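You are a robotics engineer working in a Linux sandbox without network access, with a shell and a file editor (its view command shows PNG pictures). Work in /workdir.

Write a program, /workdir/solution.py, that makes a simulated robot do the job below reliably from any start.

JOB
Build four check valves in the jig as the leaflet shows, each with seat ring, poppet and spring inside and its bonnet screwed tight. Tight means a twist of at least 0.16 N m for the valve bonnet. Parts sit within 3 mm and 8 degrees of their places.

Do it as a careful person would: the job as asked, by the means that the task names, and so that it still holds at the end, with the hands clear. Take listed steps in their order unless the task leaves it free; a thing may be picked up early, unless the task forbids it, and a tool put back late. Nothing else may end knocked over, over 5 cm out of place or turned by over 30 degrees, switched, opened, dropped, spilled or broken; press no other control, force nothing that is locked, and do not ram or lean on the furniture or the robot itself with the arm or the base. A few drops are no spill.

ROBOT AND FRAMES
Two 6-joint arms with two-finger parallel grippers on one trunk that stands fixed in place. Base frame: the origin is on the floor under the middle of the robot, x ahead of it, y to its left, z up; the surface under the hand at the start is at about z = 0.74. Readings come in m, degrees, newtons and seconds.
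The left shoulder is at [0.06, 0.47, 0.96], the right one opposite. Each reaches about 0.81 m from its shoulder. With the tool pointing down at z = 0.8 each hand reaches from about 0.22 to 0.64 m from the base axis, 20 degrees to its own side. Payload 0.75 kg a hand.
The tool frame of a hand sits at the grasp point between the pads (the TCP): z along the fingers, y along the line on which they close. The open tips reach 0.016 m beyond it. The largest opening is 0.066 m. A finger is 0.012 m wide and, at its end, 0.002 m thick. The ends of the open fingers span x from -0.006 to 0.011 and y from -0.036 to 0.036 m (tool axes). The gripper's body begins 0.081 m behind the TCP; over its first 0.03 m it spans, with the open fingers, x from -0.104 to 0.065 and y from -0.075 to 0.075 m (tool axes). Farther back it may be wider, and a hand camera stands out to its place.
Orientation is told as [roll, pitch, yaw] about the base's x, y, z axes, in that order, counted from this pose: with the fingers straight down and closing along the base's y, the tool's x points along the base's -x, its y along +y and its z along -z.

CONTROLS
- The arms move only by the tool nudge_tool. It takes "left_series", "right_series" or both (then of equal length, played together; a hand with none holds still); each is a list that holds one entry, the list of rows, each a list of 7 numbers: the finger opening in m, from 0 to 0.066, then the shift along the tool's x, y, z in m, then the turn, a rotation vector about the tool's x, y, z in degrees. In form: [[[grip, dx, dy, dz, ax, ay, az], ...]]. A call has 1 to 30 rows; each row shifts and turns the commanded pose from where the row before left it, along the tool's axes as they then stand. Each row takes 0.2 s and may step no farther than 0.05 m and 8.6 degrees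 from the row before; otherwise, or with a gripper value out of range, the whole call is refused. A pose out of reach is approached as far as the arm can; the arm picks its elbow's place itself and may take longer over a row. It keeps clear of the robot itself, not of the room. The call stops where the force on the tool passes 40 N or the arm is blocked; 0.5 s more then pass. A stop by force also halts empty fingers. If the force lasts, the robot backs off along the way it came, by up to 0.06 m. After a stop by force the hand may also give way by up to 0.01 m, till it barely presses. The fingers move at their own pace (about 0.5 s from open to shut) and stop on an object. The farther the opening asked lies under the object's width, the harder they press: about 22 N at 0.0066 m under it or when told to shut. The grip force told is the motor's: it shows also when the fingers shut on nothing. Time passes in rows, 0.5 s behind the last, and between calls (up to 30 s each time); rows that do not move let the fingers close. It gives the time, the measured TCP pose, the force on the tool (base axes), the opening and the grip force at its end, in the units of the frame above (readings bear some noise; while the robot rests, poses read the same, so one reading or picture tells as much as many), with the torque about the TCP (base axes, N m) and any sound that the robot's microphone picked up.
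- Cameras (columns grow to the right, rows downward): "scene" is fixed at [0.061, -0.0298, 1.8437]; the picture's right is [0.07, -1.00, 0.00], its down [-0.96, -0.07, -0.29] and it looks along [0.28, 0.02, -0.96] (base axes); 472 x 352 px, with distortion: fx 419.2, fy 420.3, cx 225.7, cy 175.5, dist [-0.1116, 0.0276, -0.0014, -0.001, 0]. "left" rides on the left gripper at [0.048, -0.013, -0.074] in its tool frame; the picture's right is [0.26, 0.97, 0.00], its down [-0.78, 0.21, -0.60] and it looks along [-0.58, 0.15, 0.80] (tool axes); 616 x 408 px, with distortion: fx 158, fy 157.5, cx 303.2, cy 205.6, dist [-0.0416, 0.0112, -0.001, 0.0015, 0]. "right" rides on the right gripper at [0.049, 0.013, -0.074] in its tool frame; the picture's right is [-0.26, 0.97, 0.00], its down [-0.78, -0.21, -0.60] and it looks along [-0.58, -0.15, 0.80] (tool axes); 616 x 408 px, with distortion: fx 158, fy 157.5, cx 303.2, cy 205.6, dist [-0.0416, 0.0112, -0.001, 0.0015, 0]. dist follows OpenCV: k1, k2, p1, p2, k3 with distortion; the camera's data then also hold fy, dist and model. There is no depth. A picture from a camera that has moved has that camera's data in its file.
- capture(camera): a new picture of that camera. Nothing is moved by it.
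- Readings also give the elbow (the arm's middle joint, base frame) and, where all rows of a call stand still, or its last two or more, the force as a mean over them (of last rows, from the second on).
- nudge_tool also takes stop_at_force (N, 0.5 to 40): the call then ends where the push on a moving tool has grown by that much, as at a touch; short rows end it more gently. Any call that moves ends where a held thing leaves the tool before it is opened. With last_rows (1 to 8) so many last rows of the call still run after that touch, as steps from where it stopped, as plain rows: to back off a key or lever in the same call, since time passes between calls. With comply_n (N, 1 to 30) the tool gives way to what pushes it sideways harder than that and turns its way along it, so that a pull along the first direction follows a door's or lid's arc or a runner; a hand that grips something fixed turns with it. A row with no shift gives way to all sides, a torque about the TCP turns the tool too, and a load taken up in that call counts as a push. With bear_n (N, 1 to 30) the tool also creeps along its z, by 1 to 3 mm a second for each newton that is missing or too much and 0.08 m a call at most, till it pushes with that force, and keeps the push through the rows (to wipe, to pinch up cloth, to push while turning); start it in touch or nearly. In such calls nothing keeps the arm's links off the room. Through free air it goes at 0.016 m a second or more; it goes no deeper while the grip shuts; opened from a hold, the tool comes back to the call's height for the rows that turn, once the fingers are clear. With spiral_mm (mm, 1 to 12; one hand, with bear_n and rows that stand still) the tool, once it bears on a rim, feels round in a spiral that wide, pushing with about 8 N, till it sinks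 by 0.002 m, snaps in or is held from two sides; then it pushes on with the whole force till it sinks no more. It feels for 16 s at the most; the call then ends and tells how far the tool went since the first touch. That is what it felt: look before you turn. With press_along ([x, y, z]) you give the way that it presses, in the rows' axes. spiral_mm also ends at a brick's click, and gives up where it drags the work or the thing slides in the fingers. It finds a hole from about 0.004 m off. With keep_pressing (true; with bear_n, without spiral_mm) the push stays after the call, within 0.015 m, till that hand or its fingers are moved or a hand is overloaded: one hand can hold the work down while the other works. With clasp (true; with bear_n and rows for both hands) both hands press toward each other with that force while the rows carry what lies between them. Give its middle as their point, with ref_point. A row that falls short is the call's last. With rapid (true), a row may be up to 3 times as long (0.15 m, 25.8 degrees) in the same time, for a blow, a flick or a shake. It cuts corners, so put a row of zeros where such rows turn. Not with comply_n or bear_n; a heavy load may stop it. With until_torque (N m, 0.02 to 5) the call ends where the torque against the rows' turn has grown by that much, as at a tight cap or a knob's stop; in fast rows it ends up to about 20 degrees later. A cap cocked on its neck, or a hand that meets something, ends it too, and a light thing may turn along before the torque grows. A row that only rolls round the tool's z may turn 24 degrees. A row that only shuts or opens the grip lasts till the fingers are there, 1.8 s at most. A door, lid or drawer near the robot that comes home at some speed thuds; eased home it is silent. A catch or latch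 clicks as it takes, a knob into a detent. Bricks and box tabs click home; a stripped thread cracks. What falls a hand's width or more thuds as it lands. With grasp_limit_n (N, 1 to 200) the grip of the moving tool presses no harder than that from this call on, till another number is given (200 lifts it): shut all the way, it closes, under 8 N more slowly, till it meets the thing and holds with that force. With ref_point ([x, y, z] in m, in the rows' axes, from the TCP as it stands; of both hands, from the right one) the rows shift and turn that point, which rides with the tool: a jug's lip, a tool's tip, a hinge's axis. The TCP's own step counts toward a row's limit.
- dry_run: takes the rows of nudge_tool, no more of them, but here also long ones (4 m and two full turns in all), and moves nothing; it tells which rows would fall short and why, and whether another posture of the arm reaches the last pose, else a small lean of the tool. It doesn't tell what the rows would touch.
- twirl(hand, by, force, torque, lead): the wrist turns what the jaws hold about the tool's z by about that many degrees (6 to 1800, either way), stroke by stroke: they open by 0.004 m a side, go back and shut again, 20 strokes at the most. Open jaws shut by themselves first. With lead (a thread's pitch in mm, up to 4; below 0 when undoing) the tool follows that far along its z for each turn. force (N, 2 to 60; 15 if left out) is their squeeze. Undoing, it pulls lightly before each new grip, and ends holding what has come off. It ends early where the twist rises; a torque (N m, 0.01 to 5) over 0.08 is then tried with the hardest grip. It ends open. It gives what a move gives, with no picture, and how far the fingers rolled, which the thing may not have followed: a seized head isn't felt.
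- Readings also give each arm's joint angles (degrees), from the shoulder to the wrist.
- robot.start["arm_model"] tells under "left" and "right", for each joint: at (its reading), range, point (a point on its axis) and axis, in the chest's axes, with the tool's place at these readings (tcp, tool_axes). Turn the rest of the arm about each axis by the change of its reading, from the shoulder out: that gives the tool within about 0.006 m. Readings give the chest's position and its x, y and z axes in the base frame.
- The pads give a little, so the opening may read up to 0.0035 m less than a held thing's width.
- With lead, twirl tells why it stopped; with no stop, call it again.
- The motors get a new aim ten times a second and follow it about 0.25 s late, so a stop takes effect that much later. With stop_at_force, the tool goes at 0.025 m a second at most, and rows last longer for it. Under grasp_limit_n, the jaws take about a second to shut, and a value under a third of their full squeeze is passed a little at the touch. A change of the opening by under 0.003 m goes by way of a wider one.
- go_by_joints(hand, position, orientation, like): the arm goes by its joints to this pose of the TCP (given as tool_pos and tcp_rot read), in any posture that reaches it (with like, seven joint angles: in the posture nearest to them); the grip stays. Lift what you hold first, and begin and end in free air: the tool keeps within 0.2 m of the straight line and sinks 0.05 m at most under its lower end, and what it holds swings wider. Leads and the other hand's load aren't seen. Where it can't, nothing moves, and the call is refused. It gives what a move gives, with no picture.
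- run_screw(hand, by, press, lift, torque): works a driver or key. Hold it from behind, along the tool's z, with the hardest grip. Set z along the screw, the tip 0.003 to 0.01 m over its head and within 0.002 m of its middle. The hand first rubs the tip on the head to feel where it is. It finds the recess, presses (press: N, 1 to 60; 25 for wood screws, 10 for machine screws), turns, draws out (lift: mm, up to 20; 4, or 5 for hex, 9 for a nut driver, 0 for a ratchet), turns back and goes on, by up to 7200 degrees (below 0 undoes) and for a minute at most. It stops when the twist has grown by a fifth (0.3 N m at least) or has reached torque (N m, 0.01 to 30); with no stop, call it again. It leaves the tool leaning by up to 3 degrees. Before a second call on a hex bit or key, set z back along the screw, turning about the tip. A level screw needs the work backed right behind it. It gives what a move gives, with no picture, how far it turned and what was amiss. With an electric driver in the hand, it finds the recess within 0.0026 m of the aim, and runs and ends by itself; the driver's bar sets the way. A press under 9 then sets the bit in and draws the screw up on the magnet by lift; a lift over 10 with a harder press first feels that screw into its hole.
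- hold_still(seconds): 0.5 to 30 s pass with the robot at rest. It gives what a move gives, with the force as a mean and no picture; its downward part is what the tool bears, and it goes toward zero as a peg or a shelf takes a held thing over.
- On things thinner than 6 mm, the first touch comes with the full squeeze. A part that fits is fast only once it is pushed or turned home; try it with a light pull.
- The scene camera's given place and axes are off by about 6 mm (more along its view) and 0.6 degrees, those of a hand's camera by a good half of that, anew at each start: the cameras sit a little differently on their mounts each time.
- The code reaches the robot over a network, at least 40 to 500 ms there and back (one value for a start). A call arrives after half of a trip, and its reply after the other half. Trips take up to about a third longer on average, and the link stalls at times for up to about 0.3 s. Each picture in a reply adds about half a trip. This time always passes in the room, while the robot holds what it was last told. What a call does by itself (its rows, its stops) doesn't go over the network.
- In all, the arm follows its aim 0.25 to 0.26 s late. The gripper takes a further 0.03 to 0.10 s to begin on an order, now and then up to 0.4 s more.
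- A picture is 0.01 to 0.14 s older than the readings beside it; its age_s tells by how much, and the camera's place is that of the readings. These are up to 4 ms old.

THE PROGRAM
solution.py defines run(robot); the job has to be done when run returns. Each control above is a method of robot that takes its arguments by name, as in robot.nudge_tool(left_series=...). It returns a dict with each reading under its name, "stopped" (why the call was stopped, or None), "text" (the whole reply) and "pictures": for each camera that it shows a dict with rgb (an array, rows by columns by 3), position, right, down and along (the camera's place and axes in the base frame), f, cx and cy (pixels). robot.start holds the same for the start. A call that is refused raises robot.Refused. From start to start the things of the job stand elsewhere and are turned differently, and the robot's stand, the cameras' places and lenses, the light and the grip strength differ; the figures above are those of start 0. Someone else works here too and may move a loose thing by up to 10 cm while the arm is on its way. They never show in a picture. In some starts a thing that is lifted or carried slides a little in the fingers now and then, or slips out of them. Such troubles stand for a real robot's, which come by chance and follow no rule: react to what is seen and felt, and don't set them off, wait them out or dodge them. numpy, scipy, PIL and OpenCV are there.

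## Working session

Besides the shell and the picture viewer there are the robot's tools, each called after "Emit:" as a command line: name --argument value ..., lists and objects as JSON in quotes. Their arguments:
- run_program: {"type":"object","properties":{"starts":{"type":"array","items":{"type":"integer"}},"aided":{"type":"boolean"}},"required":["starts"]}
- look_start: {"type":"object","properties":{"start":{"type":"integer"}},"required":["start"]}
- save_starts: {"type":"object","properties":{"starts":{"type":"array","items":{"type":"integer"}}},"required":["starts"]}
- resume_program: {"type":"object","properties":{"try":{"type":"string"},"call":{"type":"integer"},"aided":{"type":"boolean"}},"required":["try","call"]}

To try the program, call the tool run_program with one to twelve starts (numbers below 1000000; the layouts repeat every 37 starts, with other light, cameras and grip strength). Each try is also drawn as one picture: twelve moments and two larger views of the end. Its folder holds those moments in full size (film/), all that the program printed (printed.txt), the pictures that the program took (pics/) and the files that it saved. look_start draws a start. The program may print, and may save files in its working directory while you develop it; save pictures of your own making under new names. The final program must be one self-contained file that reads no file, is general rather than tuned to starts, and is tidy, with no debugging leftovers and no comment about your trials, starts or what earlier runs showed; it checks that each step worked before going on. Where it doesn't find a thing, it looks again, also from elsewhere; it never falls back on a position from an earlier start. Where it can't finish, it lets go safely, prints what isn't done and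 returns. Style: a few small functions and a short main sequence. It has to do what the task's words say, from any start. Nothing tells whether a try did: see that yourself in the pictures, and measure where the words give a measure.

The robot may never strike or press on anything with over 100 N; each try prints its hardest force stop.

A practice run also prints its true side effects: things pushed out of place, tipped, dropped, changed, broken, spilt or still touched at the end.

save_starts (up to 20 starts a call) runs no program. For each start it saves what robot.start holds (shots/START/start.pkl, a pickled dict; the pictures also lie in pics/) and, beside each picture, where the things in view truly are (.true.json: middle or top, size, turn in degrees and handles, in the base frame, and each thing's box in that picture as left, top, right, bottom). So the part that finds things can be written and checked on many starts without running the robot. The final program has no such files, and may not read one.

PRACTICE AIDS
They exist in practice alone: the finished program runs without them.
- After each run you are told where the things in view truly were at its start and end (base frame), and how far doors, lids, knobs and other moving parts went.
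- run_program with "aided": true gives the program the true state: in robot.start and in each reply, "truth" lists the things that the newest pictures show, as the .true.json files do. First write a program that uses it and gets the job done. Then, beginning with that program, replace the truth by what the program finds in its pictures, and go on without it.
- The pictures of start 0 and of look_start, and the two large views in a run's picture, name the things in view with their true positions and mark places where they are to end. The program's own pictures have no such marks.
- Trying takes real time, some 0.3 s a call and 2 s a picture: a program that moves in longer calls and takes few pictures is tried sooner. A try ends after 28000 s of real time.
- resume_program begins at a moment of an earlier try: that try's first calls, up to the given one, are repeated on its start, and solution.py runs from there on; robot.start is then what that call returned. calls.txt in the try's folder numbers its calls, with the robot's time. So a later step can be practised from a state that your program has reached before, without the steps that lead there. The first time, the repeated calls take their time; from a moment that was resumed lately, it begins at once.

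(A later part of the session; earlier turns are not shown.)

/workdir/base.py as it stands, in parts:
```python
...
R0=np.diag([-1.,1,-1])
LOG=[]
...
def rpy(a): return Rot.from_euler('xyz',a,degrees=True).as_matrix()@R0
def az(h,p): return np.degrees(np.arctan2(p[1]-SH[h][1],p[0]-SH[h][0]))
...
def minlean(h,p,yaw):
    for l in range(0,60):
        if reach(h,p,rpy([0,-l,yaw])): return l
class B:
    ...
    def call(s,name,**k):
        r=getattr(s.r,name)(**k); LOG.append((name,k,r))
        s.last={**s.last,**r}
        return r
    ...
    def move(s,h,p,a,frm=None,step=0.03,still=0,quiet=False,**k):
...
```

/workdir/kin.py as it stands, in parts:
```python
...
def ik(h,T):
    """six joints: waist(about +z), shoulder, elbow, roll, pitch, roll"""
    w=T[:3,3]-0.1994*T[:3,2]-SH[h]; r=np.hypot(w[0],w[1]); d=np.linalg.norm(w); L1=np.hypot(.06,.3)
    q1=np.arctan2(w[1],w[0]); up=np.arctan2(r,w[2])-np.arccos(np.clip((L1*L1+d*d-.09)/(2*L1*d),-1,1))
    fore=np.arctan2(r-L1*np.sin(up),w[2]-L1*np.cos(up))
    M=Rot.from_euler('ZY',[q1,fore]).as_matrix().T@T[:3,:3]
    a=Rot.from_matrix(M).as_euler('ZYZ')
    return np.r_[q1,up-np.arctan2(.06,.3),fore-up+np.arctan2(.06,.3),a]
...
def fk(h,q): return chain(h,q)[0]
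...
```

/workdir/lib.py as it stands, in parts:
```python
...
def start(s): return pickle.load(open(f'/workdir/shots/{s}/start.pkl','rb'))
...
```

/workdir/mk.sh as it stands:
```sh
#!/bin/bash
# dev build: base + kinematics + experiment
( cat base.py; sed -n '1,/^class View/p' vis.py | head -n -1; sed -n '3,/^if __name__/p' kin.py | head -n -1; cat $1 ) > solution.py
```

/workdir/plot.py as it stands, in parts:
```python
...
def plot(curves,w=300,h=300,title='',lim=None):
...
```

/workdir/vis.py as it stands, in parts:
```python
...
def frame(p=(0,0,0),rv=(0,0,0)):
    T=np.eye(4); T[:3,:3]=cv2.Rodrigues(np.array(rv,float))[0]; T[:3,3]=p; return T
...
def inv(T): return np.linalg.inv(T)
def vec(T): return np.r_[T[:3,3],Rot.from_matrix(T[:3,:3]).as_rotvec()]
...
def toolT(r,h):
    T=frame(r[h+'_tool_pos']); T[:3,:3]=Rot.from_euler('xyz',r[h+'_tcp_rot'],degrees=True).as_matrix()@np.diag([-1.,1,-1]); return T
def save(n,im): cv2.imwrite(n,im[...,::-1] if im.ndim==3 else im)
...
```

```bash
cd /workdir && cat vis.py && cat t1.py && cat t4.py
```

```text
import numpy as np, cv2, pickle, json
from scipy.spatial.transform import Rotation as Rot
np.set_printoptions(precision=4,suppress=True,linewidth=200)
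MM=1e-3
def frame(p=(0,0,0),rv=(0,0,0)):
    T=np.eye(4); T[:3,:3]=cv2.Rodrigues(np.array(rv,float))[0]; T[:3,3]=p; return T
def at(T,P): return np.asarray(P)@T[:3,:3].T+T[:3,3]
def inv(T): return np.linalg.inv(T)
def vec(T): return np.r_[T[:3,3],Rot.from_matrix(T[:3,:3]).as_rotvec()]
def unit(v): return v/np.maximum(np.linalg.norm(v,axis=-1,keepdims=True),1e-12)
def toolT(r,h):
    T=frame(r[h+'_tool_pos']); T[:3,:3]=Rot.from_euler('xyz',r[h+'_tcp_rot'],degrees=True).as_matrix()@np.diag([-1.,1,-1]); return T
def save(n,im): cv2.imwrite(n,im[...,::-1] if im.ndim==3 else im)
class View:
    def __init__(s,c):
        s.c=c; s.rgb=c['rgb'].astype(np.float32)
        s.K=np.array([[c['f'],0,c['cx']],[0,c['fy'],c['cy']],[0,0,1]]); s.dist=np.array(c['dist'],float)
        s.T=frame(c['position']); s.T[:3,:3]=Rot.from_matrix(np.array([c['right'],c['down'],c['along']]).T).as_matrix()
        s.hide=np.zeros(s.rgb.shape[:2],np.uint8)
    def pixel(s,q):
        z=np.maximum(q[...,2],1e-3); x=np.clip(q[...,0]/z,-4,4); y=np.clip(q[...,1]/z,-4,4)
        k1,k2,p1,p2=s.dist[:4]; r2=x*x+y*y; d=1+k1*r2+k2*r2*r2
        return np.stack([s.K[0,0]*(x*d+2*p1*x*y+p2*(r2+2*x*x))+s.K[0,2],s.K[1,1]*(y*d+p1*(r2+2*y*y)+2*p2*x*y)+s.K[1,2]],-1)
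    def sample(s,im,uv):
        uv=uv.astype(np.float32); return cv2.remap(im,uv[...,0],uv[...,1],cv2.INTER_CUBIC,borderMode=cv2.BORDER_REPLICATE)
    def seen(s,uv,m=3):
        H,W=s.hide.shape; ok=(uv[:,0]>m)&(uv[:,0]<W-1-m)&(uv[:,1]>m)&(uv[:,1]<H-1-m)
        i=np.round(uv[ok]).astype(int); ok[ok]=s.hide[i[:,1],i[:,0]]==0; return ok
def lathe(n,prof,shift=(0,0,0),per=None):
    """edges of a turned part: n sides; prof closed loop (r,z) in mm, outer going up."""
    prof=np.array(prof,float)*MM; d=np.roll(prof,-1,0)-prof; nrm=unit(np.c_[d[:,1],-d[:,0]])
    a=np.arange(n)*2*np.pi/n; e=np.c_[np.cos(a),np.sin(a),0*a]; t=np.c_[-np.sin(a),np.cos(a),0*a]; Z=np.array([0,0,1.]); w=np.tan(np.pi/n)
    E=[]
    for j,(r,z) in enumerate(prof):
        N=lambda k: nrm[k,0]*e+nrm[k,1]*Z
        if r>0:
            convex=d[j-1,0]*d[j,1]-d[j-1,1]*d[j,0]>0
            for f in (np.linspace(-.75,.75,per or 6) if n==6 else [0]):
                E.append(np.c_[r*(e+f*w*t)+z*Z,t,N(j-1),N(j),np.full(n,1 if convex else 2)])
        if abs(d[j,1])>1.5*MM and r>0 and (n==6 or nrm[j,0]>0):
            m=int(abs(d[j,1])/(1.5*MM))
            for f in (np.arange(m)+.5)/m:
                rr,zz=prof[j]+f*d[j]
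                E.append(np.c_[rr*(e+w*t)+zz*Z,unit(d[j,0]*(e+w*t)+d[j,1]*Z),N(j),np.roll(N(j),-1,0),np.full(n,0 if n>6 else 1 if nrm[j,0]>0 else 2)])
    E=np.vstack(E); E[:,:3]+=shift
    grid=np.zeros((260,160),np.uint8); cv2.fillPoly(grid,[np.round(prof/MM*4*16).astype(np.int32)],1,shift=4); grid=cv2.erode(grid,np.ones((3,3)),borderValue=0); grid[:,0]=grid[:,1]
    def inside(P):
        P=P-shift; x,y=np.abs(P[...,0]),np.abs(P[...,1])
        r=np.maximum(x,.5*x+.866*y) if n==6 else np.hypot(x,y)
        return grid[np.clip(P[...,2]*4000+.5,0,259).astype(int),np.clip(r*4000+.5,0,159).astype(int)]>0
    return E,inside
class Shape:
    def __init__(s,*pieces):
        s.E=np.vstack([p[0] for p in pieces]); s.ins=[p[1] for p in pieces if p[1]]
    def blocks(s,P,eye,steps=np.arange(1,50,1.2)*MM):
        Q=P[:,None]+unit(eye-P)[:,None]*steps[:,None]; b=np.zeros(len(P),bool)
        for f in s.ins: b|=f(Q).any(1)
        return b
    def contour(s,eye):
        E=s.E; v=eye-E[:,:3]; a=(E[:,6:9]*v).sum(1)>0; b=(E[:,9:12]*v).sum(1)>0
        keep=((a^b)&(E[:,12]<2))|(a&b&(E[:,12]>0))
        i=np.flatnonzero(keep); i=i[~s.blocks(E[i,:3],eye)]
        return i,(a^b)[i]
def box(lx,ly,z):
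    E=[]
    for ax,(l,o) in enumerate([(lx,ly),(ly,lx)]):
        for sg in(-1,1):
            for u in np.linspace(-.95,.95,int(l/3))*l*MM:
                p=np.zeros(3);t=np.zeros(3);n=np.zeros(3); p[ax]=u;p[1-ax]=sg*o*MM;p[2]=z*MM;t[ax]=1;n[1-ax]=sg
                E.append(np.r_[p,t,n,0,0,1,1])
    return np.array(E),None
def normals(view,T,E):
    uv=view.pixel(at(T,E[:,:3])); t=unit(view.pixel(at(T,E[:,:3]+1e-4*E[:,3:6]))-uv); n=np.c_[t[:,1],-t[:,0]]
    o=view.pixel(at(T,E[:,:3]+1e-4*(E[:,6:9]+E[:,9:12])))-uv
    return uv,n*np.sign((o*n).sum(1)+1e-12)[:,None]
def profile(view,im,uv,n,R):
    o=np.arange(-R-.5,R+.6,.5); p=view.sample(im,uv[:,None]+n[:,None]*o[:,None]); return o[1:-1],p[:,2:]-p[:,:-2]
def peak(o,g,sig):
    k=np.argmax((g*np.exp(-.5*(o/sig)**2)*((g>=np.roll(g,1,1))&(g>=np.roll(g,-1,1))))[:,1:-1],1)+1; i=np.arange(len(g))
    a,b,c=g[i,k-1],g[i,k],g[i,k+1]
    return o[k]+np.clip(.25*(a-c)/np.minimum(a-2*b+c,-1e-6),-.5,.5),np.where((b>=a)&(b>=c),b,0)
def draw(view,items,sc=3,crop=None):
    im=cv2.resize(view.c['rgb'],None,fx=sc,fy=sc,interpolation=cv2.INTER_CUBIC)
    for uv,col in items:
        for p in uv:
            if np.abs(p).max()<2000: cv2.circle(im,tuple(np.round(((p+.5)*sc-.5)*4).astype(int).tolist()),4,col,-1,cv2.LINE_AA,2)
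    return im if crop is None else im[crop[1]*sc:crop[3]*sc,crop[0]*sc:crop[2]*sc]
def pictures(run):
    L=pickle.load(open(run+'/log.pkl','rb')); last={}; out=[]
    for n,k,r in L:
        last={**last,**r}
        if n=='capture': 
            v=View(r['pictures'][k['camera']]); v.hand=k['camera']; v.r=last; out.append(v)
    return out
from vis import *
from scipy.optimize import least_squares
def jig(d):
    ro,ri,h,t=d[:4]
    # jig frame: x along the row of nests, z=0 on the plate's top
    return Shape(*[lathe(6,[(ro,0),(ro,h),(ri,h),(ri,0)],(x*.065,0,0)) for x in(-1.5,-.5,.5,1.5)],box(d[4],d[5],0))
def fingers(v):
    L=[(0,150),(100,150),(180,160),(256,156),(256,182),(200,300),(150,408),(0,408)]; R=[(346,196),(352,181),(430,238),(540,250),(616,330),(616,408),(380,408),(364,330)]
    for p in (L,R):
        p=np.array(p); 
        if v.hand=='right': p[:,0]=611-p[:,0]
        cv2.fillPoly(v.hide,[p],1)
    v.hide[340:]=1; v.hide=cv2.dilate(v.hide,np.ones((7,7)))
def match(v,S,T,R):
    i,sil=S.contour(inv(T)[:3,3]); E=S.E[i]; plate=i>=len(S.E)-nplate(S)
    ground=(E[:,2]<1e-4)&~plate
    keep=sil&~ground|ground|plate; 
    # silhouettes against the plate only
    eye=inv(T)[:3,3]; back=S.blocks(E[:,:3],2*E[:,:3]-eye,np.arange(1,25,1.2)*MM)
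    keep&=~back|ground|plate
    i=i[keep];E=E[keep];plate=plate[keep];ground=ground[keep]
    E=E.copy(); E[ground,6:9]=0; 
    o=S.E[i][ground]; E[ground,9:12]=np.where(np.abs(o[:,8:9])<.5,o[:,6:9],o[:,9:12])
    uv,n=normals(v,T,E); ok=v.seen(uv)&(at(T,E[:,:3])[:,2]>.02)
    i,uv,n,plate=i[ok],uv[ok],n[ok],plate[ok]
    if len(i)<10: return None
    o,g=profile(v,v.rgb[...,0],uv,n,R); g=g*np.where(plate,-1,1)[:,None]
    return i,uv,n,o,g,plate
def nplate(S): return int((np.abs(S.E[::-1,2])<1e-9).argmin()) if False else S.np
def mk(d):
    S=jig(d); S.np=len(box(d[4],d[5],0)[0]); return S
def track(v,S,T,Rs=(8,4,2,2),search=20):
    if search:
        m=match(v,S,T,search*1.5)
        if m is None: return None
        i,uv,n,o,g,plate=m; g=np.clip(cv2.GaussianBlur(g,(0,0),3,sigmaY=.01),-5,12)
        best=(-1e9,)
        c=uv.mean(0); rot=(n[:,1]*(uv-c)[:,0]-n[:,0]*(uv-c)[:,1])
        for a in np.radians([-4,-2,0,2,4]):
          for dx in range(-search,search+1,2):
            for dy in range(-search,search+1,2):
                k=np.clip(((n@[dx,dy]+a*rot-o[0])*2).round().astype(int),0,len(o)-1); sc=g[np.arange(len(k)),k].sum()
                if sc>best[0]: best=(sc,n@[dx,dy]+a*rot)
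        T=solve(v,S.E[i,:3],T,uv+n*best[1][:,None],n,np.ones(len(n)),3)[0]
    for R in Rs:
        m=match(v,S,T,R)
        if m is None: return None
        i,uv,n,o,g,plate=m; d,b=peak(o,g,R*.7); w=np.clip((b-5)/15,0,1)
        T,res=solve(v,S.E[i,:3],T,uv+n*d[:,None],n,w,R/5)
    return T,i,uv+n*d[:,None],n,w,res
def solve(v,P,T,tg,n,w,fs):
    f=lambda x: np.r_[w*((v.pixel(at(frame(x[:3],x[3:])@T,P))-tg)*n).sum(1),x*[10,10,10,2,2,2]*fs]
    r=least_squares(f,np.zeros(6),loss='cauchy',f_scale=fs,x_scale=[.1,.1,.1,1,1,1],max_nfev=12)
    return frame(r.x[:3],r.x[3:])@T,r.fun[:-6]
if __name__=='__main__':
    V=pictures('runs/005_start0'); d=[25,17,10,6,135,50]; S=mk(d)
    J=frame([0.528,-0.008,0.746],[0,0,np.radians(90.5)])
    ims=[]; out={}
    for k,v in enumerate(V):
        fingers(v); Tt=toolT(v.r,v.hand); a=np.radians(v.r[v.hand+'_joint angles'][0])*(-1 if v.hand=='left' else 1)
        e=Rot.from_euler('z',a).apply(np.radians([-2.6,-2.8,-2] if v.hand=='left' else [-1.3,-.1,-1.5])); dt=Rot.from_euler('z',a).apply([.012,-.01,.01] if v.hand=='left' else [.007,0,-.006])
        C=frame(Tt[:3,3]+dt,e)@frame(-Tt[:3,3])@v.T
        r=track(v,S,inv(C)@J)
        if r is None: continue
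        T,i,tg,n,w,res=r; good=((w>.3)&(np.abs(res)<.7)).sum()
        print(k,len(i),good,np.median(np.abs(res[w>.3])).round(2) if good else None)
        if good>100 and good>.6*len(i): out[k]=T
        if k in (2,4,8,29,33,38): ims.append(draw(v,[(v.pixel(at(T,S.E[i,:3])),(255,0,0))],2,(120,0,570,230)))
    save('v/a.png',np.vstack([np.hstack(ims[i:i+2]) for i in range(0,6,2)])); pickle.dump(out,open('t1.pkl','wb'))
from t1 import *
from kin import *
import t1,sys
V=pictures('runs/005_start0'); Ts=pickle.load(open('t1.pkl','rb'))
def jig(d):
    ro,ri,h,rt=d[:4]
    return Shape(*[lathe(6,[(ro,0),(ro,h),(rt,h),(ri,0)],(x*.065,0,0)) for x in(-1.5,-.5,.5,1.5)],box(d[4],d[5],0))
t1.jig=jig
S=mk([25.1,16.9,10.4,16.9,135.7,50])
obs=[]
for k in Ts:
    v=V[k]; fingers(v); T,i,tg,n,w,res=track(v,S,Ts[k],(2,2),0); P=S.E[i,:3]
    f=lambda T,P:((v.pixel(at(T,P))-tg)*n).sum(1)
    r=f(T,P); w=w/np.sqrt(1+(r/.3)**2)
    Jp=np.array([(f(frame(x[:3],x[3:])@T,P)-r)/1e-6 for x in np.eye(6)*1e-6]).T*w[:,None]
    A=Jp.T@Jp/(1.0**2)
    Cv=np.linalg.inv(A)+np.diag([2e-4]*3+[1e-3]*3)**2
    if k not in (19,20,21,23,48): obs.append((k,v,T,np.linalg.cholesky(np.linalg.inv(Cv)).T,Cv))
pickle.dump([(k,T,L,Cv) for k,v,T,L,Cv in obs],open('t4.pkl','wb'))
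def mount(h):
    s=1 if h=='left' else -1
    T=frame([.049,-.013*s,-.074]); al=unit(np.array([-.577,.153*s,.802])); ri=unit(np.array([.256*s,.967,0])); ri=unit(ri-al*(al@ri)); T[:3,:3]=np.c_[ri,np.cross(al,ri),al]; return T
def grav(h,q):
    T,ax=chain(h,q); ms=[(ax[2][0]*.6+ax[1][0]*.4,.8),(ax[2][0]*.5+ax[4][0]*.5,.7),(at(T,[-.01,0,-.12]),.9)]
    out=[]
    for j,(p,a) in enumerate(ax):
        out.append(sum(np.cross(c-p,[0,0,-9.81*m])@a for c,m in ms[[0,0,1,2,2,2][j]:]))
    return np.array(out)
def cam(v,x,mode):
    h=v.hand; q=ik(h,toolT(v.r,h)); p=x[4:28] if h=='left' else x[28:52]
    dq=p[:6]+(p[12:18]*grav(h,q)*[0,1,1,1,1,1] if 'g' in mode else 0)
    T=fk(h,q+dq)
    if 'b' in mode: T=frame(SH[h]+p[18:21],p[21:24])@frame(-SH[h])@T
    return T@mount(h)@frame(p[6:9],p[9:12])
for mode in ['','g','b','gb']:
    sig=np.r_[1,1,1,1,np.tile(np.r_[[.05]*6,[.004]*3,[.01]*3,[0,.01,.01,.1,.1,.1],[.01]*3,[.02]*3],2)]+1e-9
    def f(x):
        J=frame(x[:3]+[.528,-.008,.746],[0,0,np.pi/2+x[3]])
        return np.r_[np.concatenate([L@vec(inv(cam(v,x,mode))@J@inv(T)) for k,v,T,L,Cv in obs]),x/sig]
    x=np.zeros(52)
    for it in range(4):
        r=f(x); Jm=np.array([(f(x+e)-r)/1e-7 for e in np.eye(52)*1e-7]).T; x-=np.linalg.lstsq(Jm,r,rcond=None)[0]
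    r=f(x); print('mode',mode,'rms',np.sqrt(np.mean(r[:-52]**2)),'jig',x[:4])
    for p in (x[4:28],x[28:52]): print(' dq',np.degrees(p[:6]).round(2),'mount',(p[6:9]*1e3).round(1),np.degrees(p[9:12]).round(2),'flex',np.degrees(p[12:18]).round(2),'base',(p[18:21]*1e3).round(1),np.degrees(p[21:]).round(2))
    if mode=='g':
      J=frame(x[:3]+[.528,-.008,.746],[0,0,np.pi/2+x[3]])
      for k,v,T,L,Cv in obs:
        C=cam(v,x,mode); e=vec(J@inv(T)@inv(C)); print(k,((J@inv(T)-C)[:3,3]*1e3).round(1),np.degrees(e[3:]).round(2),'sd',(np.sqrt(np.diag(Cv))*[1e3,1e3,1e3,57,57,57]).round(1))
```

View /workdir/start0/pics/000_scene.png

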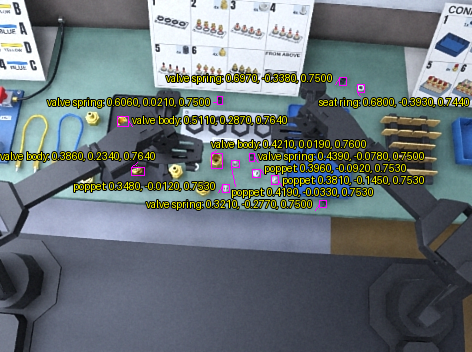

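```bash
cd /workdir && ls runs runs/005_start0/pics | head -80 && cat up.py lib.py plot.py && python3 -c "
import pickle
d=pickle.load(open('shots/0/start.pkl','rb'))
print(d.keys()); print(d['text']); print(d['arm_model']['left']); print({k:v for k,v in d['pictures']['left'].items() if k!='rgb'})"; cat shots/0/pics/000_scene.true.json | head -50
```

```text
runs:
003_start1
004_start0
005_start0
006_start0
006_start1

runs/005_start0/pics:
000_left.json
000_left.png
000_right.json
000_right.png
000_scene.json
000_scene.png
090_left.json
090_left.png
092_left.json
092_left.png
094_left.json
094_left.png
097_left.json
097_left.png
099_left.json
099_left.png
101_left.json
101_left.png
104_left.json
104_left.png
106_left.json
106_left.png
108_left.json
108_left.png
111_left.json
111_left.png
113_left.json
113_left.png
115_left.json
115_left.png
118_left.json
118_left.png
120_left.json
120_left.png
123_left.json
123_left.png
125_left.json
125_left.png
128_left.json
128_left.png
130_left.json
130_left.png
132_left.json
132_left.png
134_left.json
134_left.png
137_left.json
137_left.png
139_left.json
139_left.png
141_left.json
141_left.png
143_left.json
143_left.png
146_left.json
146_left.png
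150_right.json
150_right.png
152_right.json
152_right.png
154_right.json
154_right.png
156_right.json
156_right.png
159_right.json
159_right.png
161_right.json
161_right.png
163_right.json
163_right.png
165_right.json
165_right.png
import sys,cv2
# up.py in out scale [x0 y0 x1 y1]
a=sys.argv
im=cv2.imread(a[1]); s=float(a[3])
if len(a)>4:
    x0,y0,x1,y1=map(int,a[4:8]); im=im[y0:y1,x0:x1]
cv2.imwrite(a[2],cv2.resize(im,None,fx=s,fy=s,interpolation=cv2.INTER_CUBIC))
import numpy as np, cv2, pickle, json
from scipy.spatial.transform import Rotation as Rot
np.set_printoptions(precision=4,suppress=True,linewidth=200)
R0=np.diag([-1.,1,-1])
def rpy(a): return Rot.from_euler('xyz',a,degrees=True).as_matrix()@R0
def camR(c):
    M=np.array([c['right'],c['down'],c['along']]).T
    u,s,v=np.linalg.svd(M); return u@v
def project(c,P,R=None,t=None):
    R=camR(c) if R is None else R; t=np.array(c['position']) if t is None else t
    q=(np.asarray(P)-t)@R
    z=np.maximum(q[...,2],1e-3); x=q[...,0]/z; y=q[...,1]/z
    k1,k2,p1,p2,k3=c['dist']; r2=x*x+y*y; d=1+k1*r2+k2*r2*r2
    return np.stack([c['f']*(x*d+2*p1*x*y+p2*(r2+2*x*x))+c['cx'],c['fy']*(y*d+p1*(r2+2*y*y)+2*p2*x*y)+c['cy']],-1)
def topview(c,z=0.74,res=0.002,xr=(0.2,0.85),yr=(-0.6,0.6),R=None,t=None):
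    X,Y=np.meshgrid(np.arange(xr[1],xr[0],-res),np.arange(yr[1],yr[0],-res),indexing='ij')
    uv=project(c,np.stack([X,Y,np.full_like(X,z)],-1),R,t).astype(np.float32)
    return cv2.remap(c['rgb'],uv[...,0],uv[...,1],cv2.INTER_CUBIC)
def start(s): return pickle.load(open(f'/workdir/shots/{s}/start.pkl','rb'))
def save(n,im): cv2.imwrite(n,im[...,::-1] if im.ndim==3 else im)
import numpy as np,cv2
COL=[(255,0,0),(0,150,0),(0,0,255),(200,150,0),(200,0,200),(0,180,180),(0,0,0)]
def plot(curves,w=300,h=300,title='',lim=None):
    im=np.full((h,w,3),255,np.uint8); A=np.vstack([np.c_[x,y] for x,y in curves]); lo,hi=(A.min(0),A.max(0)) if lim is None else map(np.array,lim); sp=np.maximum(hi-lo,1e-9)
    f=lambda x,y:np.c_[20+(np.array(x)-lo[0])/sp[0]*(w-30),h-20-(np.array(y)-lo[1])/sp[1]*(h-40)].round().astype(np.int32)
    cv2.polylines(im,[f([lo[0],hi[0]],[0,0]),f([0,0],[lo[1],hi[1]])],False,(200,200,200))
    for k,(x,y) in enumerate(curves):
        p=f(x,y); cv2.polylines(im,[p],False,COL[k%7],1,cv2.LINE_AA)
        for q in p: cv2.circle(im,tuple(q.tolist()),1,COL[k%7],-1)
    cv2.putText(im,title+' y[%.3g,%.3g]'%(lo[1],hi[1]),(2,12),0,.4,(0,0,0)); cv2.putText(im,'x[%.3g,%.3g]'%(lo[0],hi[0]),(2,h-4),0,.4,(0,0,0)); return im
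dict_keys(['stopped', 'text', 'time_s', 'left_tool_pos', 'left_tcp_rot', 'left_force', 'left_moment', 'left_gripper_width', 'left_grasp_force', 'left_joint angles', 'left_elbow', 'right_tool_pos', 'right_tcp_rot', 'right_force', 'right_moment', 'right_gripper_width', 'right_grasp_force', 'right_joint angles', 'right_elbow', 'chest position', 'chest axes', 'pictures', 'arm_model'])
time_s: 0.0
left_tool_pos: [0.3359, 0.1125, 0.9858]
left_tcp_rot: [0.6, 0.3, -0.1]
left_force: [0.7, -0.1, -0.8]
left_moment: [0.03, 0.03, 0.01]
left_gripper_width: 0.0659
left_grasp_force: 0.1
left_joint angles: [52.4, 19.5, 0.0, 77.6, -0.1, 83.6, 52.2]
left_elbow: [0.155, 0.3461, 1.223]
right_tool_pos: [0.3784, -0.1777, 0.997]
right_tcp_rot: [-0.5, 0.6, 0.1]
right_force: [0.2, 0.2, 0.2]
right_moment: [-0.01, -0.02, 0.0]
right_gripper_width: 0.0659
right_grasp_force: 0.0
right_joint angles: [42.6, 15.4, 0.0, 81.6, 0.0, 83.8, 42.4]
right_elbow: [0.161, -0.3771, 1.2331]
chest position: [-0.0001, 0.0, 0.96]
chest axes: [[1.0, 0.0, 0.0], [0.0, 1.0, 0.0], [0.0, 0.0, 1.0]]
{'at': [52.36, 19.52, 0.0, 77.62, -0.07, 83.57, 52.21], 'range': [[-175.0, 175.0], [-104.0, 70.0], [0.0, 0.0], [2.0, 178.0], [-175.0, 175.0], [-105.0, 126.0], [-175.0, 175.0]], 'point': [[0.06, 0.47, -0.0481], [0.06, 0.47, 0.0], [0.06, 0.47, 0.0], [0.1555, 0.3462, 0.2629], [0.2767, 0.189, 0.238], [0.3373, 0.1104, 0.2256], [0.3366, 0.1115, 0.1208]], 'axis': [[0.0, 0.0, -1.0], [0.7919, 0.6107, 0.0], [0.0, 0.0, 0.0], [0.7919, 0.6107, 0.0], [-0.6059, 0.7857, 0.1243], [0.792, 0.6106, 0.0012], [0.0066, -0.0106, 0.9999]], 'slides': [False, False, False, False, False, False, False], 'tcp': [0.336, 0.1126, 0.0258], 'tool_axes': [[-1.0, 0.002, 0.0059], [0.0021, 0.9999, 0.0106], [-0.0058, 0.0106, -0.9999]]}
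{'position': array([0.2864, 0.0994, 1.0606]), 'right': array([-0.2539,  0.9671,  0.0114]), 'down': array([0.7794, 0.1975, 0.5946]), 'along': array([ 0.5728,  0.1598, -0.804 ]), 'f': 158.0, 'cx': 303.2, 'cy': 205.6, 'fy': 157.5, 'dist': array([-0.0416,  0.0112, -0.001 ,  0.0015,  0.    ]), 'model': 'radial', 'age_s': 0.084}
{"time_s": 0.0, "things": [{"name": "valve body", "centre": [0.386, 0.234, 0.764], "size": [0.032, 0.037, 0.04], "yaw": -102.0, "tilt": 0, "foot_top_z": [0.744, 0.784], "box": [131, 167, 144, 175]}, {"name": "valve body", "centre": [0.511, 0.287, 0.764], "size": [0.032, 0.037, 0.04], "yaw": 156.0, "tilt": 0, "foot_top_z": [0.744, 0.784], "box": [117, 116, 128, 126]}, {"name": "valve body", "centre": [0.421, 0.019, 0.76], "size": [0.032, 0.037, 0.04], "yaw": 100.0, "tilt": 0, "foot_top_z": [0.74, 0.78], "box": [211, 153, 222, 168]}, {"name": "valve body", "centre": [0.524, 0.226, 0.764], "size": [0.032, 0.037, 0.04], "yaw": 111.0, "tilt": 0, "foot_top_z": [0.744, 0.784]}, {"name": "seat ring", "centre": [0.562, -0.267, 0.748], "size": [0.021, 0.021, 0.008], "yaw": 81.0, "tilt": 0, "foot_top_z": [0.744, 0.752]}, {"name": "seat ring", "centre": [0.688, -0.278, 0.744], "size": [0.021, 0.021, 0.008], "yaw": 95.0, "tilt": 0, "foot_top_z": [0.74, 0.748]}, {"name": "seat ring", "centre": [0.403, 0.076, 0.744], "size": [0.021, 0.021, 0.008], "yaw": 74.0, "tilt": 0, "foot_top_z": [0.74, 0.748]}, {"name": "seat ring", "centre": [0.68, -0.393, 0.744], "size": [0.021, 0.021, 0.008], "yaw": -109.0, "tilt": 0, "foot_top_z": [0.74, 0.748], "box": [357, 84, 364, 92]}, {"name": "poppet", "centre": [0.381, -0.145, 0.753], "size": [0.02, 0.02, 0.026], "yaw": -110.0, "tilt": 0, "foot_top_z": [0.74, 0.766], "box": [271, 175, 278, 184]}, {"name": "poppet", "centre": [0.396,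 -0.092, 0.753], "size": [0.02, 0.02, 0.026], "yaw": 54.0, "tilt": 0, "foot_top_z": [0.74, 0.766], "box": [252, 169, 260, 177]}, {"name": "poppet", "centre": [0.419, -0.033, 0.753], "size": [0.02, 0.02, 0.026], "yaw": 46.0, "tilt": 0, "foot_top_z": [0.74, 0.766], "box": [231, 160, 239, 167]}, {"name": "poppet", "centre": [0.348, -0.012, 0.753], "size": [0.02, 0.02, 0.026], "yaw": 1.0, "tilt": 0, "foot_top_z": [0.74, 0.766], "box": [222, 184, 229, 192]}, {"name": "valve spring", "centre": [0.321, -0.277, 0.75], "size": [0.016, 0.016, 0.021], "yaw": -176.0, "tilt": 0, "foot_top_z": [0.74, 0.761], "box": [319, 200, 326, 207]}, {"name": "valve spring", "centre": [0.606, 0.021, 0.75], "size": [0.016, 0.016, 0.021], "yaw": 62.0, "tilt": 0, "foot_top_z": [0.74, 0.761], "box": [217, 96, 222, 104]}, {"name": "valve spring", "centre": [0.697, -0.338, 0.75], "size": [0.016, 0.016, 0.021], "yaw": -63.0, "tilt": 0, "foot_top_z": [0.74, 0.761], "box": [339, 77, 346, 85]}, {"name": "valve spring", "centre": [0.439, -0.078, 0.75], "size": [0.016, 0.016, 0.021], "yaw": 112.0, "tilt": 0, "foot_top_z": [0.74, 0.761], "box": [249, 153, 254, 161]}]}
```

View /workdir/shots/0/pics/000_left.png

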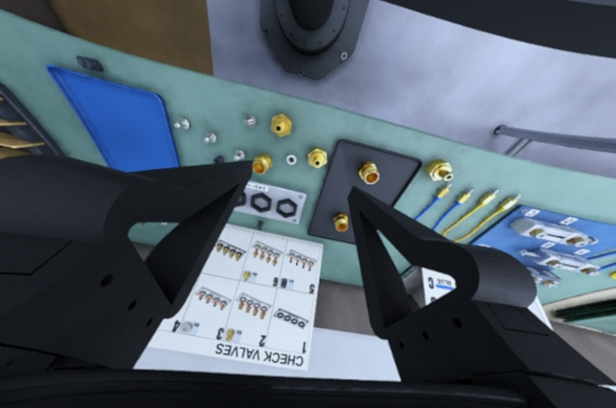

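```bash
cd /workdir && cat e1.py; cat t5.py | head -40; ls runs/006_start0
```

```text
def run(robot):
    b=B(robot); out=[]
    try:
        b.move('right',[0.30,-0.5,1.0],[0,0,0])
        h='left'
        b.move(h,[0.35,0.15,0.95],[0,0,-45])
        for p,a in [([0.52,0.03,0.87],[0,-24,-44]),([0.40,0.2,0.87],[0,-15,-38])]:
            r=b.call('go_by_joints',hand=h,position=p,orientation=a); b.cmd[h]=(np.array(p),rpy(a)); b.show(h,'gbj',*b.cmd[h],r)
            T=frame(p); T[:3,:3]=rpy(a); q0=ik(h,T); print(np.degrees(q0))
            for j,st in enumerate([.12,.35,.35,.25,.25,.25]):
                for k in [1,2,3,4,5,6,7,8,7,6,5,4,3,2,1,0,-1,-2,-3,-4,-5,-6,-7,-8,-7,-6,-5,-4,-3,-2,-1,0]:
                    q=q0.copy(); q[j]+=np.radians(k*st); T=fk(h,q)
                    r=b.move(h,T[:3,3],T[:3,:3],frm=b.cmd[h],quiet=True)
                    out.append((j,q0,q,ik(h,toolT(r,h)),r[h+'_force'],r[h+'_moment']))
    finally:
        pickle.dump(LOG,open('log.pkl','wb')); pickle.dump(out,open('out.pkl','wb'))
from kin import *
import sys
def cmds(run):
    L=pickle.load(open(run+'/log.pkl','rb')); cmd={h:toolT(L[0][2],h) for h in SH}; out=[]; last=L[0][2]
    for n,k,r in L[1:]:
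        if n=='nudge_tool':
            for h in SH:
                if h+'_series' in k:
                    c0=cmd[h]
                    for row in k[h+'_series'][0]: cmd[h]=cmd[h]@frame(row[1:4],np.radians(row[4:7]))
                    out.append((h,ik(h,c0),ik(h,cmd[h]),ik(h,toolT(last,h)),ik(h,toolT(r,h)),r))
        if 'left_tool_pos' in r: last=r
    return out
if __name__=='__main__':
  for i,(h,c0,c1,m0,m1,r) in enumerate(cmds('runs/005_start0')):
    if i>67: 
        T,ax=chain(h,m1); F=np.array(r[h+'_force']); M=np.array(r[h+'_moment'])
        tau=np.array([a@(np.cross(T[:3,3]-p,F)+M) for p,a in ax])
        print(h[0],'moved',np.degrees(m1-m0).round(1),'cmd-meas',np.degrees(c1-m1).round(2),'tau',tau.round(2))
calls.txt
film
film.png
log.pkl
out.pkl
pics
printed.txt
solution.py
```

```bash
cd /workdir && cat > t6.py <<'E'
from kin import *
from plot import plot
rows=[]
for run in ('runs/006_start0','runs/006_start1'):
  out=pickle.load(open(run+'/out.pkl','rb'))
  for blk in range(2):
    ims=[]
    for j in range(6):
        o=out[blk*192+j*32:blk*192+j*32+32]
        x=np.degrees([a[2][j]-a[1][j] for a in o]); 
        ims.append(plot([(x,np.degrees([a[3][k]-a[1][k] for a in o])) for k in [j]],260,240,'j%d'%j))
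    rows.append(np.hstack(ims))
save('v/a.png',np.vstack(rows))
out=pickle.load(open('runs/006_start0/out.pkl','rb'))
for a in out[:70]: print(a[0],np.degrees(a[2]-a[1]).round(2),np.degrees(a[3]-a[1]).round(2),a[4])
E
python3 t6.py
```

```text
0 [0.12 0.   0.   0.   0.   0.  ] [-0.12  0.45  0.65  0.07  0.3  -0.15] [-10.1, 8.4, 2.0]
0 [0.24 0.   0.   0.   0.   0.  ] [ 0.12  0.42  0.72 -0.05  0.15  0.15] [-11.3, 9.8, 1.3]
0 [0.36 0.   0.   0.   0.   0.  ] [0.22 0.45 0.72 0.03 0.13 0.19] [-5.0, 4.3, 2.0]
0 [0.48 0.   0.   0.   0.   0.  ] [ 0.24  0.47  0.66  0.11  0.07 -0.03] [-11.5, 10.0, 0.3]
0 [0.6 0.  0.  0.  0.  0. ] [ 0.32  0.54  0.55  0.12  0.11 -0.06] [-7.9, 7.4, 2.0]
0 [0.72 0.   0.   0.   0.   0.  ] [ 0.54  0.46  0.71  0.19 -0.07  0.01] [-5.6, 4.6, 2.6]
0 [0.84 0.   0.   0.   0.   0.  ] [0.6  0.59 0.51 0.08 0.01 0.05] [-8.3, 6.3, 1.2]
0 [0.96 0.   0.   0.   0.   0.  ] [ 0.72  0.57  0.51 -0.    0.03  0.02] [-9.1, 8.5, 2.1]
0 [0.84 0.   0.   0.   0.   0.  ] [ 0.74  0.75  0.28  0.04  0.18 -0.08] [-15.7, 14.4, -0.4]
0 [0.72 0.   0.   0.   0.   0.  ] [ 0.74  0.74  0.27  0.04  0.19 -0.08] [-9.0, 7.7, 0.6]
0 [0.6 0.  0.  0.  0.  0. ] [ 0.76  0.69  0.36 -0.05  0.04 -0.1 ] [-0.2, 0.0, 3.4]
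0 [0.48 0.   0.   0.   0.   0.  ] [ 0.7   0.72  0.38  0.01 -0.1  -0.  ] [2.9, -2.9, 3.7]
0 [0.36 0.   0.   0.   0.   0.  ] [ 0.58  0.71  0.4   0.01 -0.11 -0.02] [2.8, -2.5, 3.4]
0 [0.24 0.   0.   0.   0.   0.  ] [ 0.42  0.71  0.45  0.04 -0.16 -0.09] [4.3, -2.0, 3.4]
0 [0.12 0.   0.   0.   0.   0.  ] [ 0.35  0.74  0.45 -0.05 -0.19 -0.11] [3.6, -4.2, 2.1]
0 [0. 0. 0. 0. 0. 0.] [ 0.21  0.91 -0.25  0.05  0.74 -0.11] [-14.4, 14.3, 0.3]
0 [-0.12  0.    0.    0.    0.    0.  ] [ 0.08  0.79  0.02  0.02  0.29 -0.02] [1.9, -1.6, 3.7]
0 [-0.24  0.    0.    0.    0.    0.  ] [-0.06  0.82  0.05  0.03  0.13 -0.07] [0.1, 1.8, 2.7]
0 [-0.36  0.    0.    0.    0.    0.  ] [-0.25  0.82  0.05  0.03  0.23 -0.06] [-0.2, 0.4, 2.0]
0 [-0.48  0.    0.    0.    0.    0.  ] [-0.3   0.81  0.19  0.05  0.2  -0.12] [6.7, -4.8, 3.1]
0 [-0.6  0.   0.   0.   0.   0. ] [-0.46  0.85  0.15  0.21  0.2  -0.27] [1.0, 0.3, 2.0]
0 [-0.72  0.    0.    0.    0.    0.  ] [-0.5   0.84  0.23  0.18  0.04 -0.2 ] [6.1, -4.1, 2.5]
0 [-0.84  0.    0.    0.    0.    0.  ] [-0.74  0.76  0.45  0.15 -0.11 -0.13] [4.6, -3.2, 1.6]
0 [-0.96  0.    0.    0.    0.    0.  ] [-0.79  0.81  0.4  -0.12 -0.11  0.09] [-3.8, 4.7, 1.8]
0 [-0.84  0.    0.    0.    0.    0.  ] [-0.81  0.8   0.44 -0.21 -0.14  0.3 ] [-0.9, 0.5, 1.0]
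0 [-0.72  0.    0.    0.    0.    0.  ] [-0.77  0.81  0.43 -0.13 -0.25  0.11] [4.5, -6.0, 3.3]
0 [-0.6  0.   0.   0.   0.   0. ] [-0.74  0.83  0.64 -0.03 -0.37  0.08] [-1.1, -0.6, 1.6]
0 [-0.48  0.    0.    0.    0.    0.  ] [-0.64  0.79  0.84  0.03 -0.43 -0.05] [6.9, -7.2, 1.9]
0 [-0.36  0.    0.    0.    0.    0.  ] [-0.57  0.83  0.79 -0.01 -0.31  0.03] [7.0, -5.6, 1.8]
0 [-0.24  0.    0.    0.    0.    0.  ] [-0.43  0.81  0.92  0.02 -0.42 -0.04] [1.7, -1.7, 0.2]
0 [-0.12  0.    0.    0.    0.    0.  ] [-0.32  0.88  0.81  0.02 -0.38 -0.03] [-5.8, 3.8, 0.3]
0 [0. 0. 0. 0. 0. 0.] [-0.13  0.8   0.91  0.02 -0.41 -0.04] [3.1, -3.3, 0.1]
1 [0.   0.35 0.   0.   0.   0.  ] [-0.11  0.9   0.69 -0.23 -0.09  0.13] [-8.9, 7.3, -0.1]
1 [0.  0.7 0.  0.  0.  0. ] [-0.04  1.07  0.61 -0.26  0.11  0.21] [-14.9, 13.6, -0.6]
1 [0.   1.05 0.   0.   0.   0.  ] [-0.05  1.51  0.46 -0.26  0.04  0.21] [-13.0, 13.7, 0.1]
1 [0.  1.4 0.  0.  0.  0. ] [-0.04  2.05  0.41 -0.26  0.14  0.22] [-15.3, 14.8, 1.5]
1 [0.   1.75 0.   0.   0.   0.  ] [-0.02  2.01  0.64 -0.27 -0.25  0.24] [-0.6, 0.5, 4.1]
1 [0.  2.1 0.  0.  0.  0. ] [-0.04  2.24  0.78 -0.14 -0.42  0.14] [-4.9, 4.3, 2.8]
1 [0.   2.45 0.   0.   0.   0.  ] [-0.04  2.56  0.83  0.2  -0.29  0.04] [-2.6, 3.5, 3.7]
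1 [0.  2.8 0.  0.  0.  0. ] [-0.    3.28  0.44 -0.14  0.17  0.18] [-14.7, 13.4, 1.2]
1 [0.   2.45 0.   0.   0.   0.  ] [-0.    3.25  0.51 -0.14  0.14  0.18] [-1.2, 1.5, 1.4]
1 [0.  2.1 0.  0.  0.  0. ] [ 0.    3.22  0.42 -0.18  0.36  0.31] [-12.2, 12.2, -0.4]
1 [0.   1.75 0.   0.   0.   0.  ] [-0.05  3.3   0.24 -0.04  0.26  0.17] [-9.6, 9.8, -1.0]
1 [0.  1.4 0.  0.  0.  0. ] [-0.02  3.26  0.51 -0.26  0.03  0.24] [12.4, -12.7, -1.6]
1 [0.   1.05 0.   0.   0.   0.  ] [-0.04  3.28  0.47 -0.17  0.05  0.26] [3.3, -2.9, -3.0]
1 [0.  0.7 0.  0.  0.  0. ] [-0.03  3.28  0.32 -0.17  0.4   0.26] [-4.1, 2.0, -4.7]
1 [0.   0.35 0.   0.   0.   0.  ] [-0.02  3.28  0.03 -0.09  0.5   0.32] [8.0, -7.7, -4.0]
1 [0. 0. 0. 0. 0. 0.] [-0.04  3.2   0.05 -0.04  0.44  0.18] [11.8, -12.1, -5.3]
1 [ 0.   -0.35  0.    0.    0.    0.  ] [-0.02  2.49  0.22 -0.02  0.09  0.09] [13.3, -13.3, -4.5]
1 [ 0.  -0.7  0.   0.   0.   0. ] [-0.03  2.41  0.11  0.11  0.39  0.01] [7.8, -7.2, -5.2]
1 [ 0.   -1.05  0.    0.    0.    0.  ] [ 0.01  2.34 -0.11 -0.03  0.47  0.12] [0.4, -1.5, -6.6]
1 [ 0.  -1.4  0.   0.   0.   0. ] [-0.05  1.97 -0.08 -0.01  0.51  0.06] [0.5, -1.7, -7.4]
1 [ 0.   -1.75  0.    0.    0.    0.  ] [-0.04  1.51 -0.07 -0.09  0.46  0.02] [6.9, -7.0, -5.2]
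1 [ 0.  -2.1  0.   0.   0.   0. ] [-0.    1.07  0.05 -0.24  0.28  0.14] [11.7, -12.0, -3.8]
1 [ 0.   -2.45  0.    0.    0.    0.  ] [-0.01  0.5  -0.14 -0.16  0.34  0.18] [16.2, -16.0, -2.5]
1 [ 0.  -2.8  0.   0.   0.   0. ] [-0.01  0.28  0.06 -0.17  0.36  0.19] [12.3, -11.2, -3.4]
1 [ 0.   -2.45  0.    0.    0.    0.  ] [ 0.02  0.15  0.08 -0.11  0.37  0.27] [-3.0, 2.0, -5.6]
1 [ 0.  -2.1  0.   0.   0.   0. ] [ 0.02  0.16 -0.   -0.11  0.35  0.27] [6.9, -6.3, -1.3]
1 [ 0.   -1.75  0.    0.    0.    0.  ] [-0.05  0.16 -0.09  0.05  0.53  0.11] [-3.8, 2.9, -1.6]
1 [ 0.  -1.4  0.   0.   0.   0. ] [ 0.01  0.07  0.4   0.02 -0.27  0.18] [10.0, -8.7, 1.8]
1 [ 0.   -1.05  0.    0.    0.    0.  ] [ 0.02  0.11  0.33  0.02 -0.04  0.19] [-5.8, 5.9, 0.1]
1 [ 0.  -0.7  0.   0.   0.   0. ] [-0.01  0.16 -0.12 -0.04  0.46  0.11] [-11.9, 11.0, 0.8]
1 [ 0.   -0.35  0.    0.    0.    0.  ] [-0.02  0.35 -0.19 -0.03  0.63  0.09] [-13.4, 12.2, 0.7]
1 [0. 0. 0. 0. 0. 0.] [ 0.01  0.53 -0.14 -0.05  0.22  0.13] [2.5, -2.6, 4.8]
2 [0.   0.   0.35 0.   0.   0.  ] [-0.01  0.92  0.01 -0.03  0.58  0.1 ] [-12.6, 12.8, 0.4]
2 [0.  0.  0.7 0.  0.  0. ] [-0.    0.93  0.19 -0.04  0.39  0.11] [3.8, -2.1, 4.0]
2 [0.   0.   1.05 0.   0.   0.  ] [ 0.    0.88  0.72 -0.04  0.21  0.12] [3.1, -1.4, 3.2]
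2 [0.  0.  1.4 0.  0.  0. ] [ 0.01  0.84  1.29 -0.04 -0.02  0.13] [-2.4, 3.6, 1.6]
2 [0.   0.   1.75 0.   0.   0.  ] [ 0.02  0.85  1.65 -0.03  0.21  0.13] [4.6, -3.8, 3.1]
2 [0.  0.  2.1 0.  0.  0. ] [-0.01  0.81  2.11 -0.02  0.18  0.1 ] [4.3, -3.9, 2.7]
```

View /workdir/v/a.png

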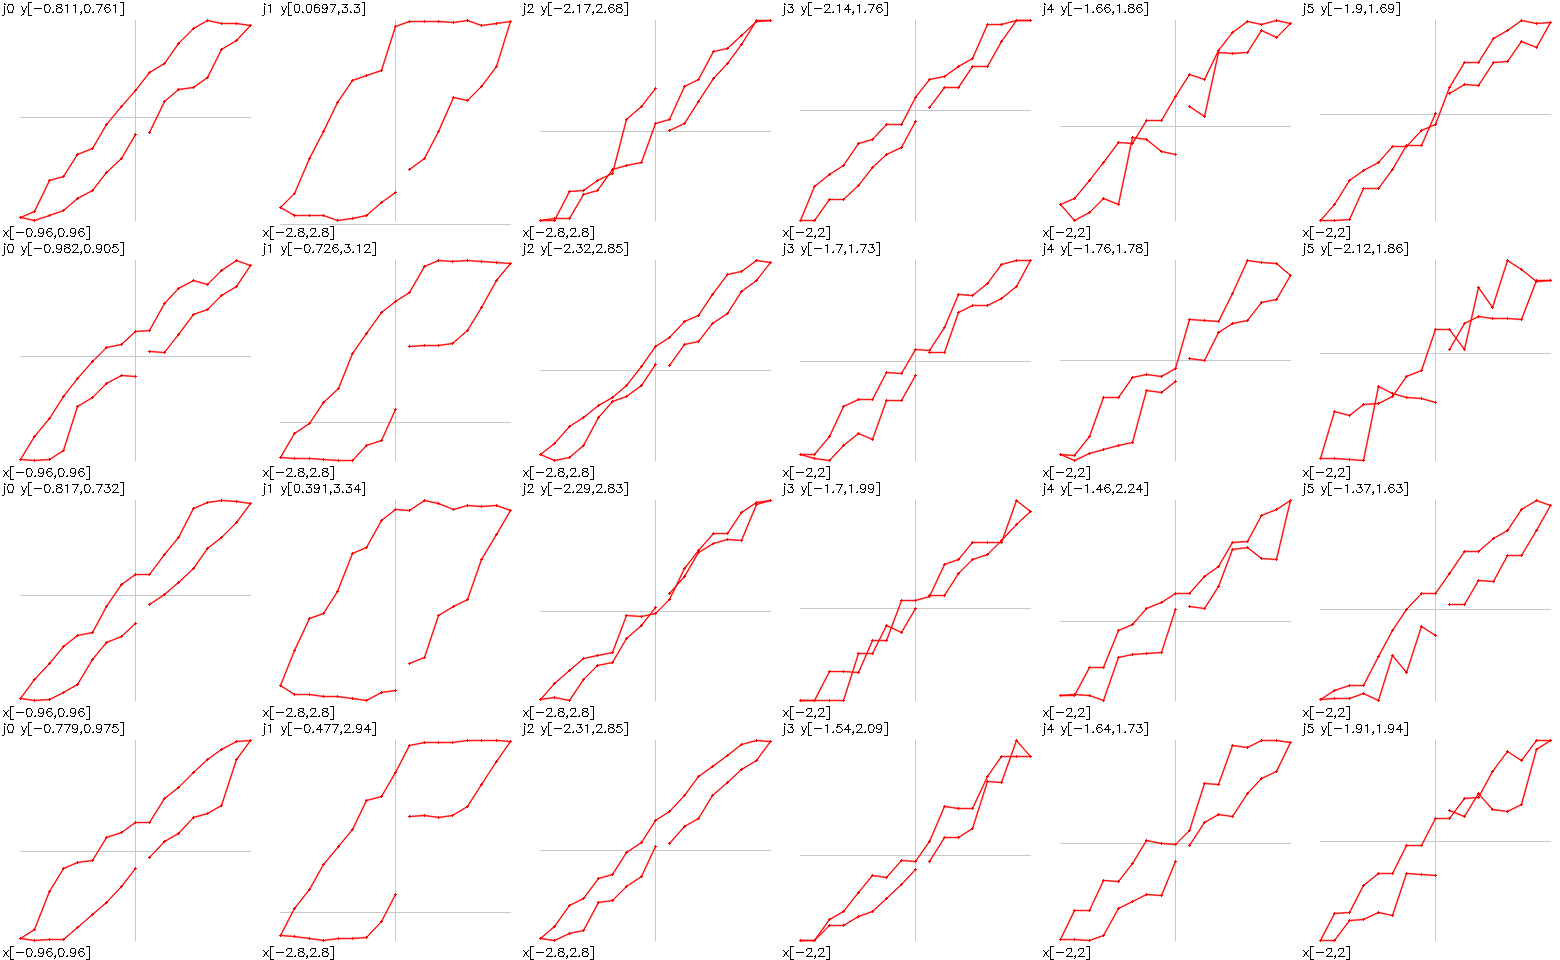

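```bash
cd /workdir && cat > e2.py <<'E'
def pose(p,lean,yaw):
    T=frame(p); T[:3,:3]=rpy([0,-lean,yaw]); return T
def blend(A,B,n):
    d=vec(inv(A)@B); return [A@frame(d[:3]*k/n,d[3:]*k/n) for k in range(1,n+1)]
def steps(A,B,s=.02,a=6):
    d=vec(inv(A)@B); return int(max(1,np.ceil(np.linalg.norm(d[:3])/s),np.ceil(np.degrees(np.linalg.norm(d[3:]))/a)))
class Arm:
    def __init__(s,b,h):
        s.b=b;s.h=h;s.grip=.066
        s.half=np.radians([.2,1.25,.2,.2,.2,.2]); s.mid=np.radians([0,-1.4,0,0,0,0]); s.side=np.zeros(6); s.bias=np.zeros(3)
    @property
    def T(s): return toolT(s.b.last,s.h)
    def jump(s,T):
        s.b.call('go_by_joints',hand=s.h,position=T[:3,3].tolist(),orientation=Rot.from_matrix(T[:3,:3]@R0).as_euler('xyz',degrees=True).tolist()); s.aim=T
    def send(s,aims,still=0,**k):
        rows=[]
        for A in aims:
            for P in blend(s.aim,A,steps(s.aim,A,.048,8.4)):
                d=vec(inv(s.aim)@P); rows.append([s.grip,*d[:3].tolist(),*np.degrees(d[3:]).tolist()]); s.aim=P
        rows+=[[s.grip,0,0,0,0,0,0]]*still
        for i in range(0,len(rows),30): r=s.b.call('nudge_tool',**{s.h+'_series':[rows[i:i+30]]},**k)
        return r
    def go(s,G,mode,still=0):
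        T=s.T; q=q0=ik(s.h,T); aims=[]
        for P in blend(T,G,steps(T,G)):
            g=ik(s.h,P); s.side=np.clip(s.side+(g-q)/np.radians([.03,.1,.15,.15,.15,.15]),-1,1); q=g
            A=fk(s.h,g+s.mid+s.side*s.half); A[:3,3]+=s.bias; aims.append(A)
        s.send(aims,still); e=q-ik(s.h,s.T)
        if mode=='A': s.mid+=.7*e
        if mode=='B': s.mid+=.4*e
        if mode=='C': s.bias+=.7*(G[:3,3]-s.T[:3,3])
        return (s.T[:3,3]-G[:3,3])*1e3
def run(robot):
    b=B(robot); out=[]; rng=np.random.default_rng(0)
    try:
        b.move('right',[0.30,-0.5,1.0],[0,0,0])
        h='left'; a=Arm(b,h); a.jump(pose([.4,.15,.95],10,-45))
        for t in range(8):
          p=np.array([rng.uniform(.4,.56),rng.uniform(-.02,.3),.83]); yaw=az(h,p)+rng.uniform(-10,10); lean=minlean(h,p+[0,0,-.03],yaw)+6
          for mode in 'ABC':
            a.mid=np.radians([0,-1.4,0,0,0,0]); a.bias=np.zeros(3)
            a.go(pose(p+[-.05,.05,.08],lean,yaw),'')
            E=[]; 
            for z in (.04,.02,.01,.004,0,0,0,0,0):
                G=pose(p+[0,0,z],lean,yaw)
                if mode=='C' and z<.01: G[:3,:3]=a.T[:3,:3]
                E.append(a.go(G,mode))
            E=np.array(E); out.append((mode,E))
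            print(mode,lean,'xy',np.hypot(E[:,0],E[:,1]).round(1),'z',E[:,2].round(1))
    finally:
        pickle.dump(LOG,open('log.pkl','wb')); pickle.dump(out,open('out.pkl','wb'))
E
./mk.sh e2.py
```

```text
(no output)
```

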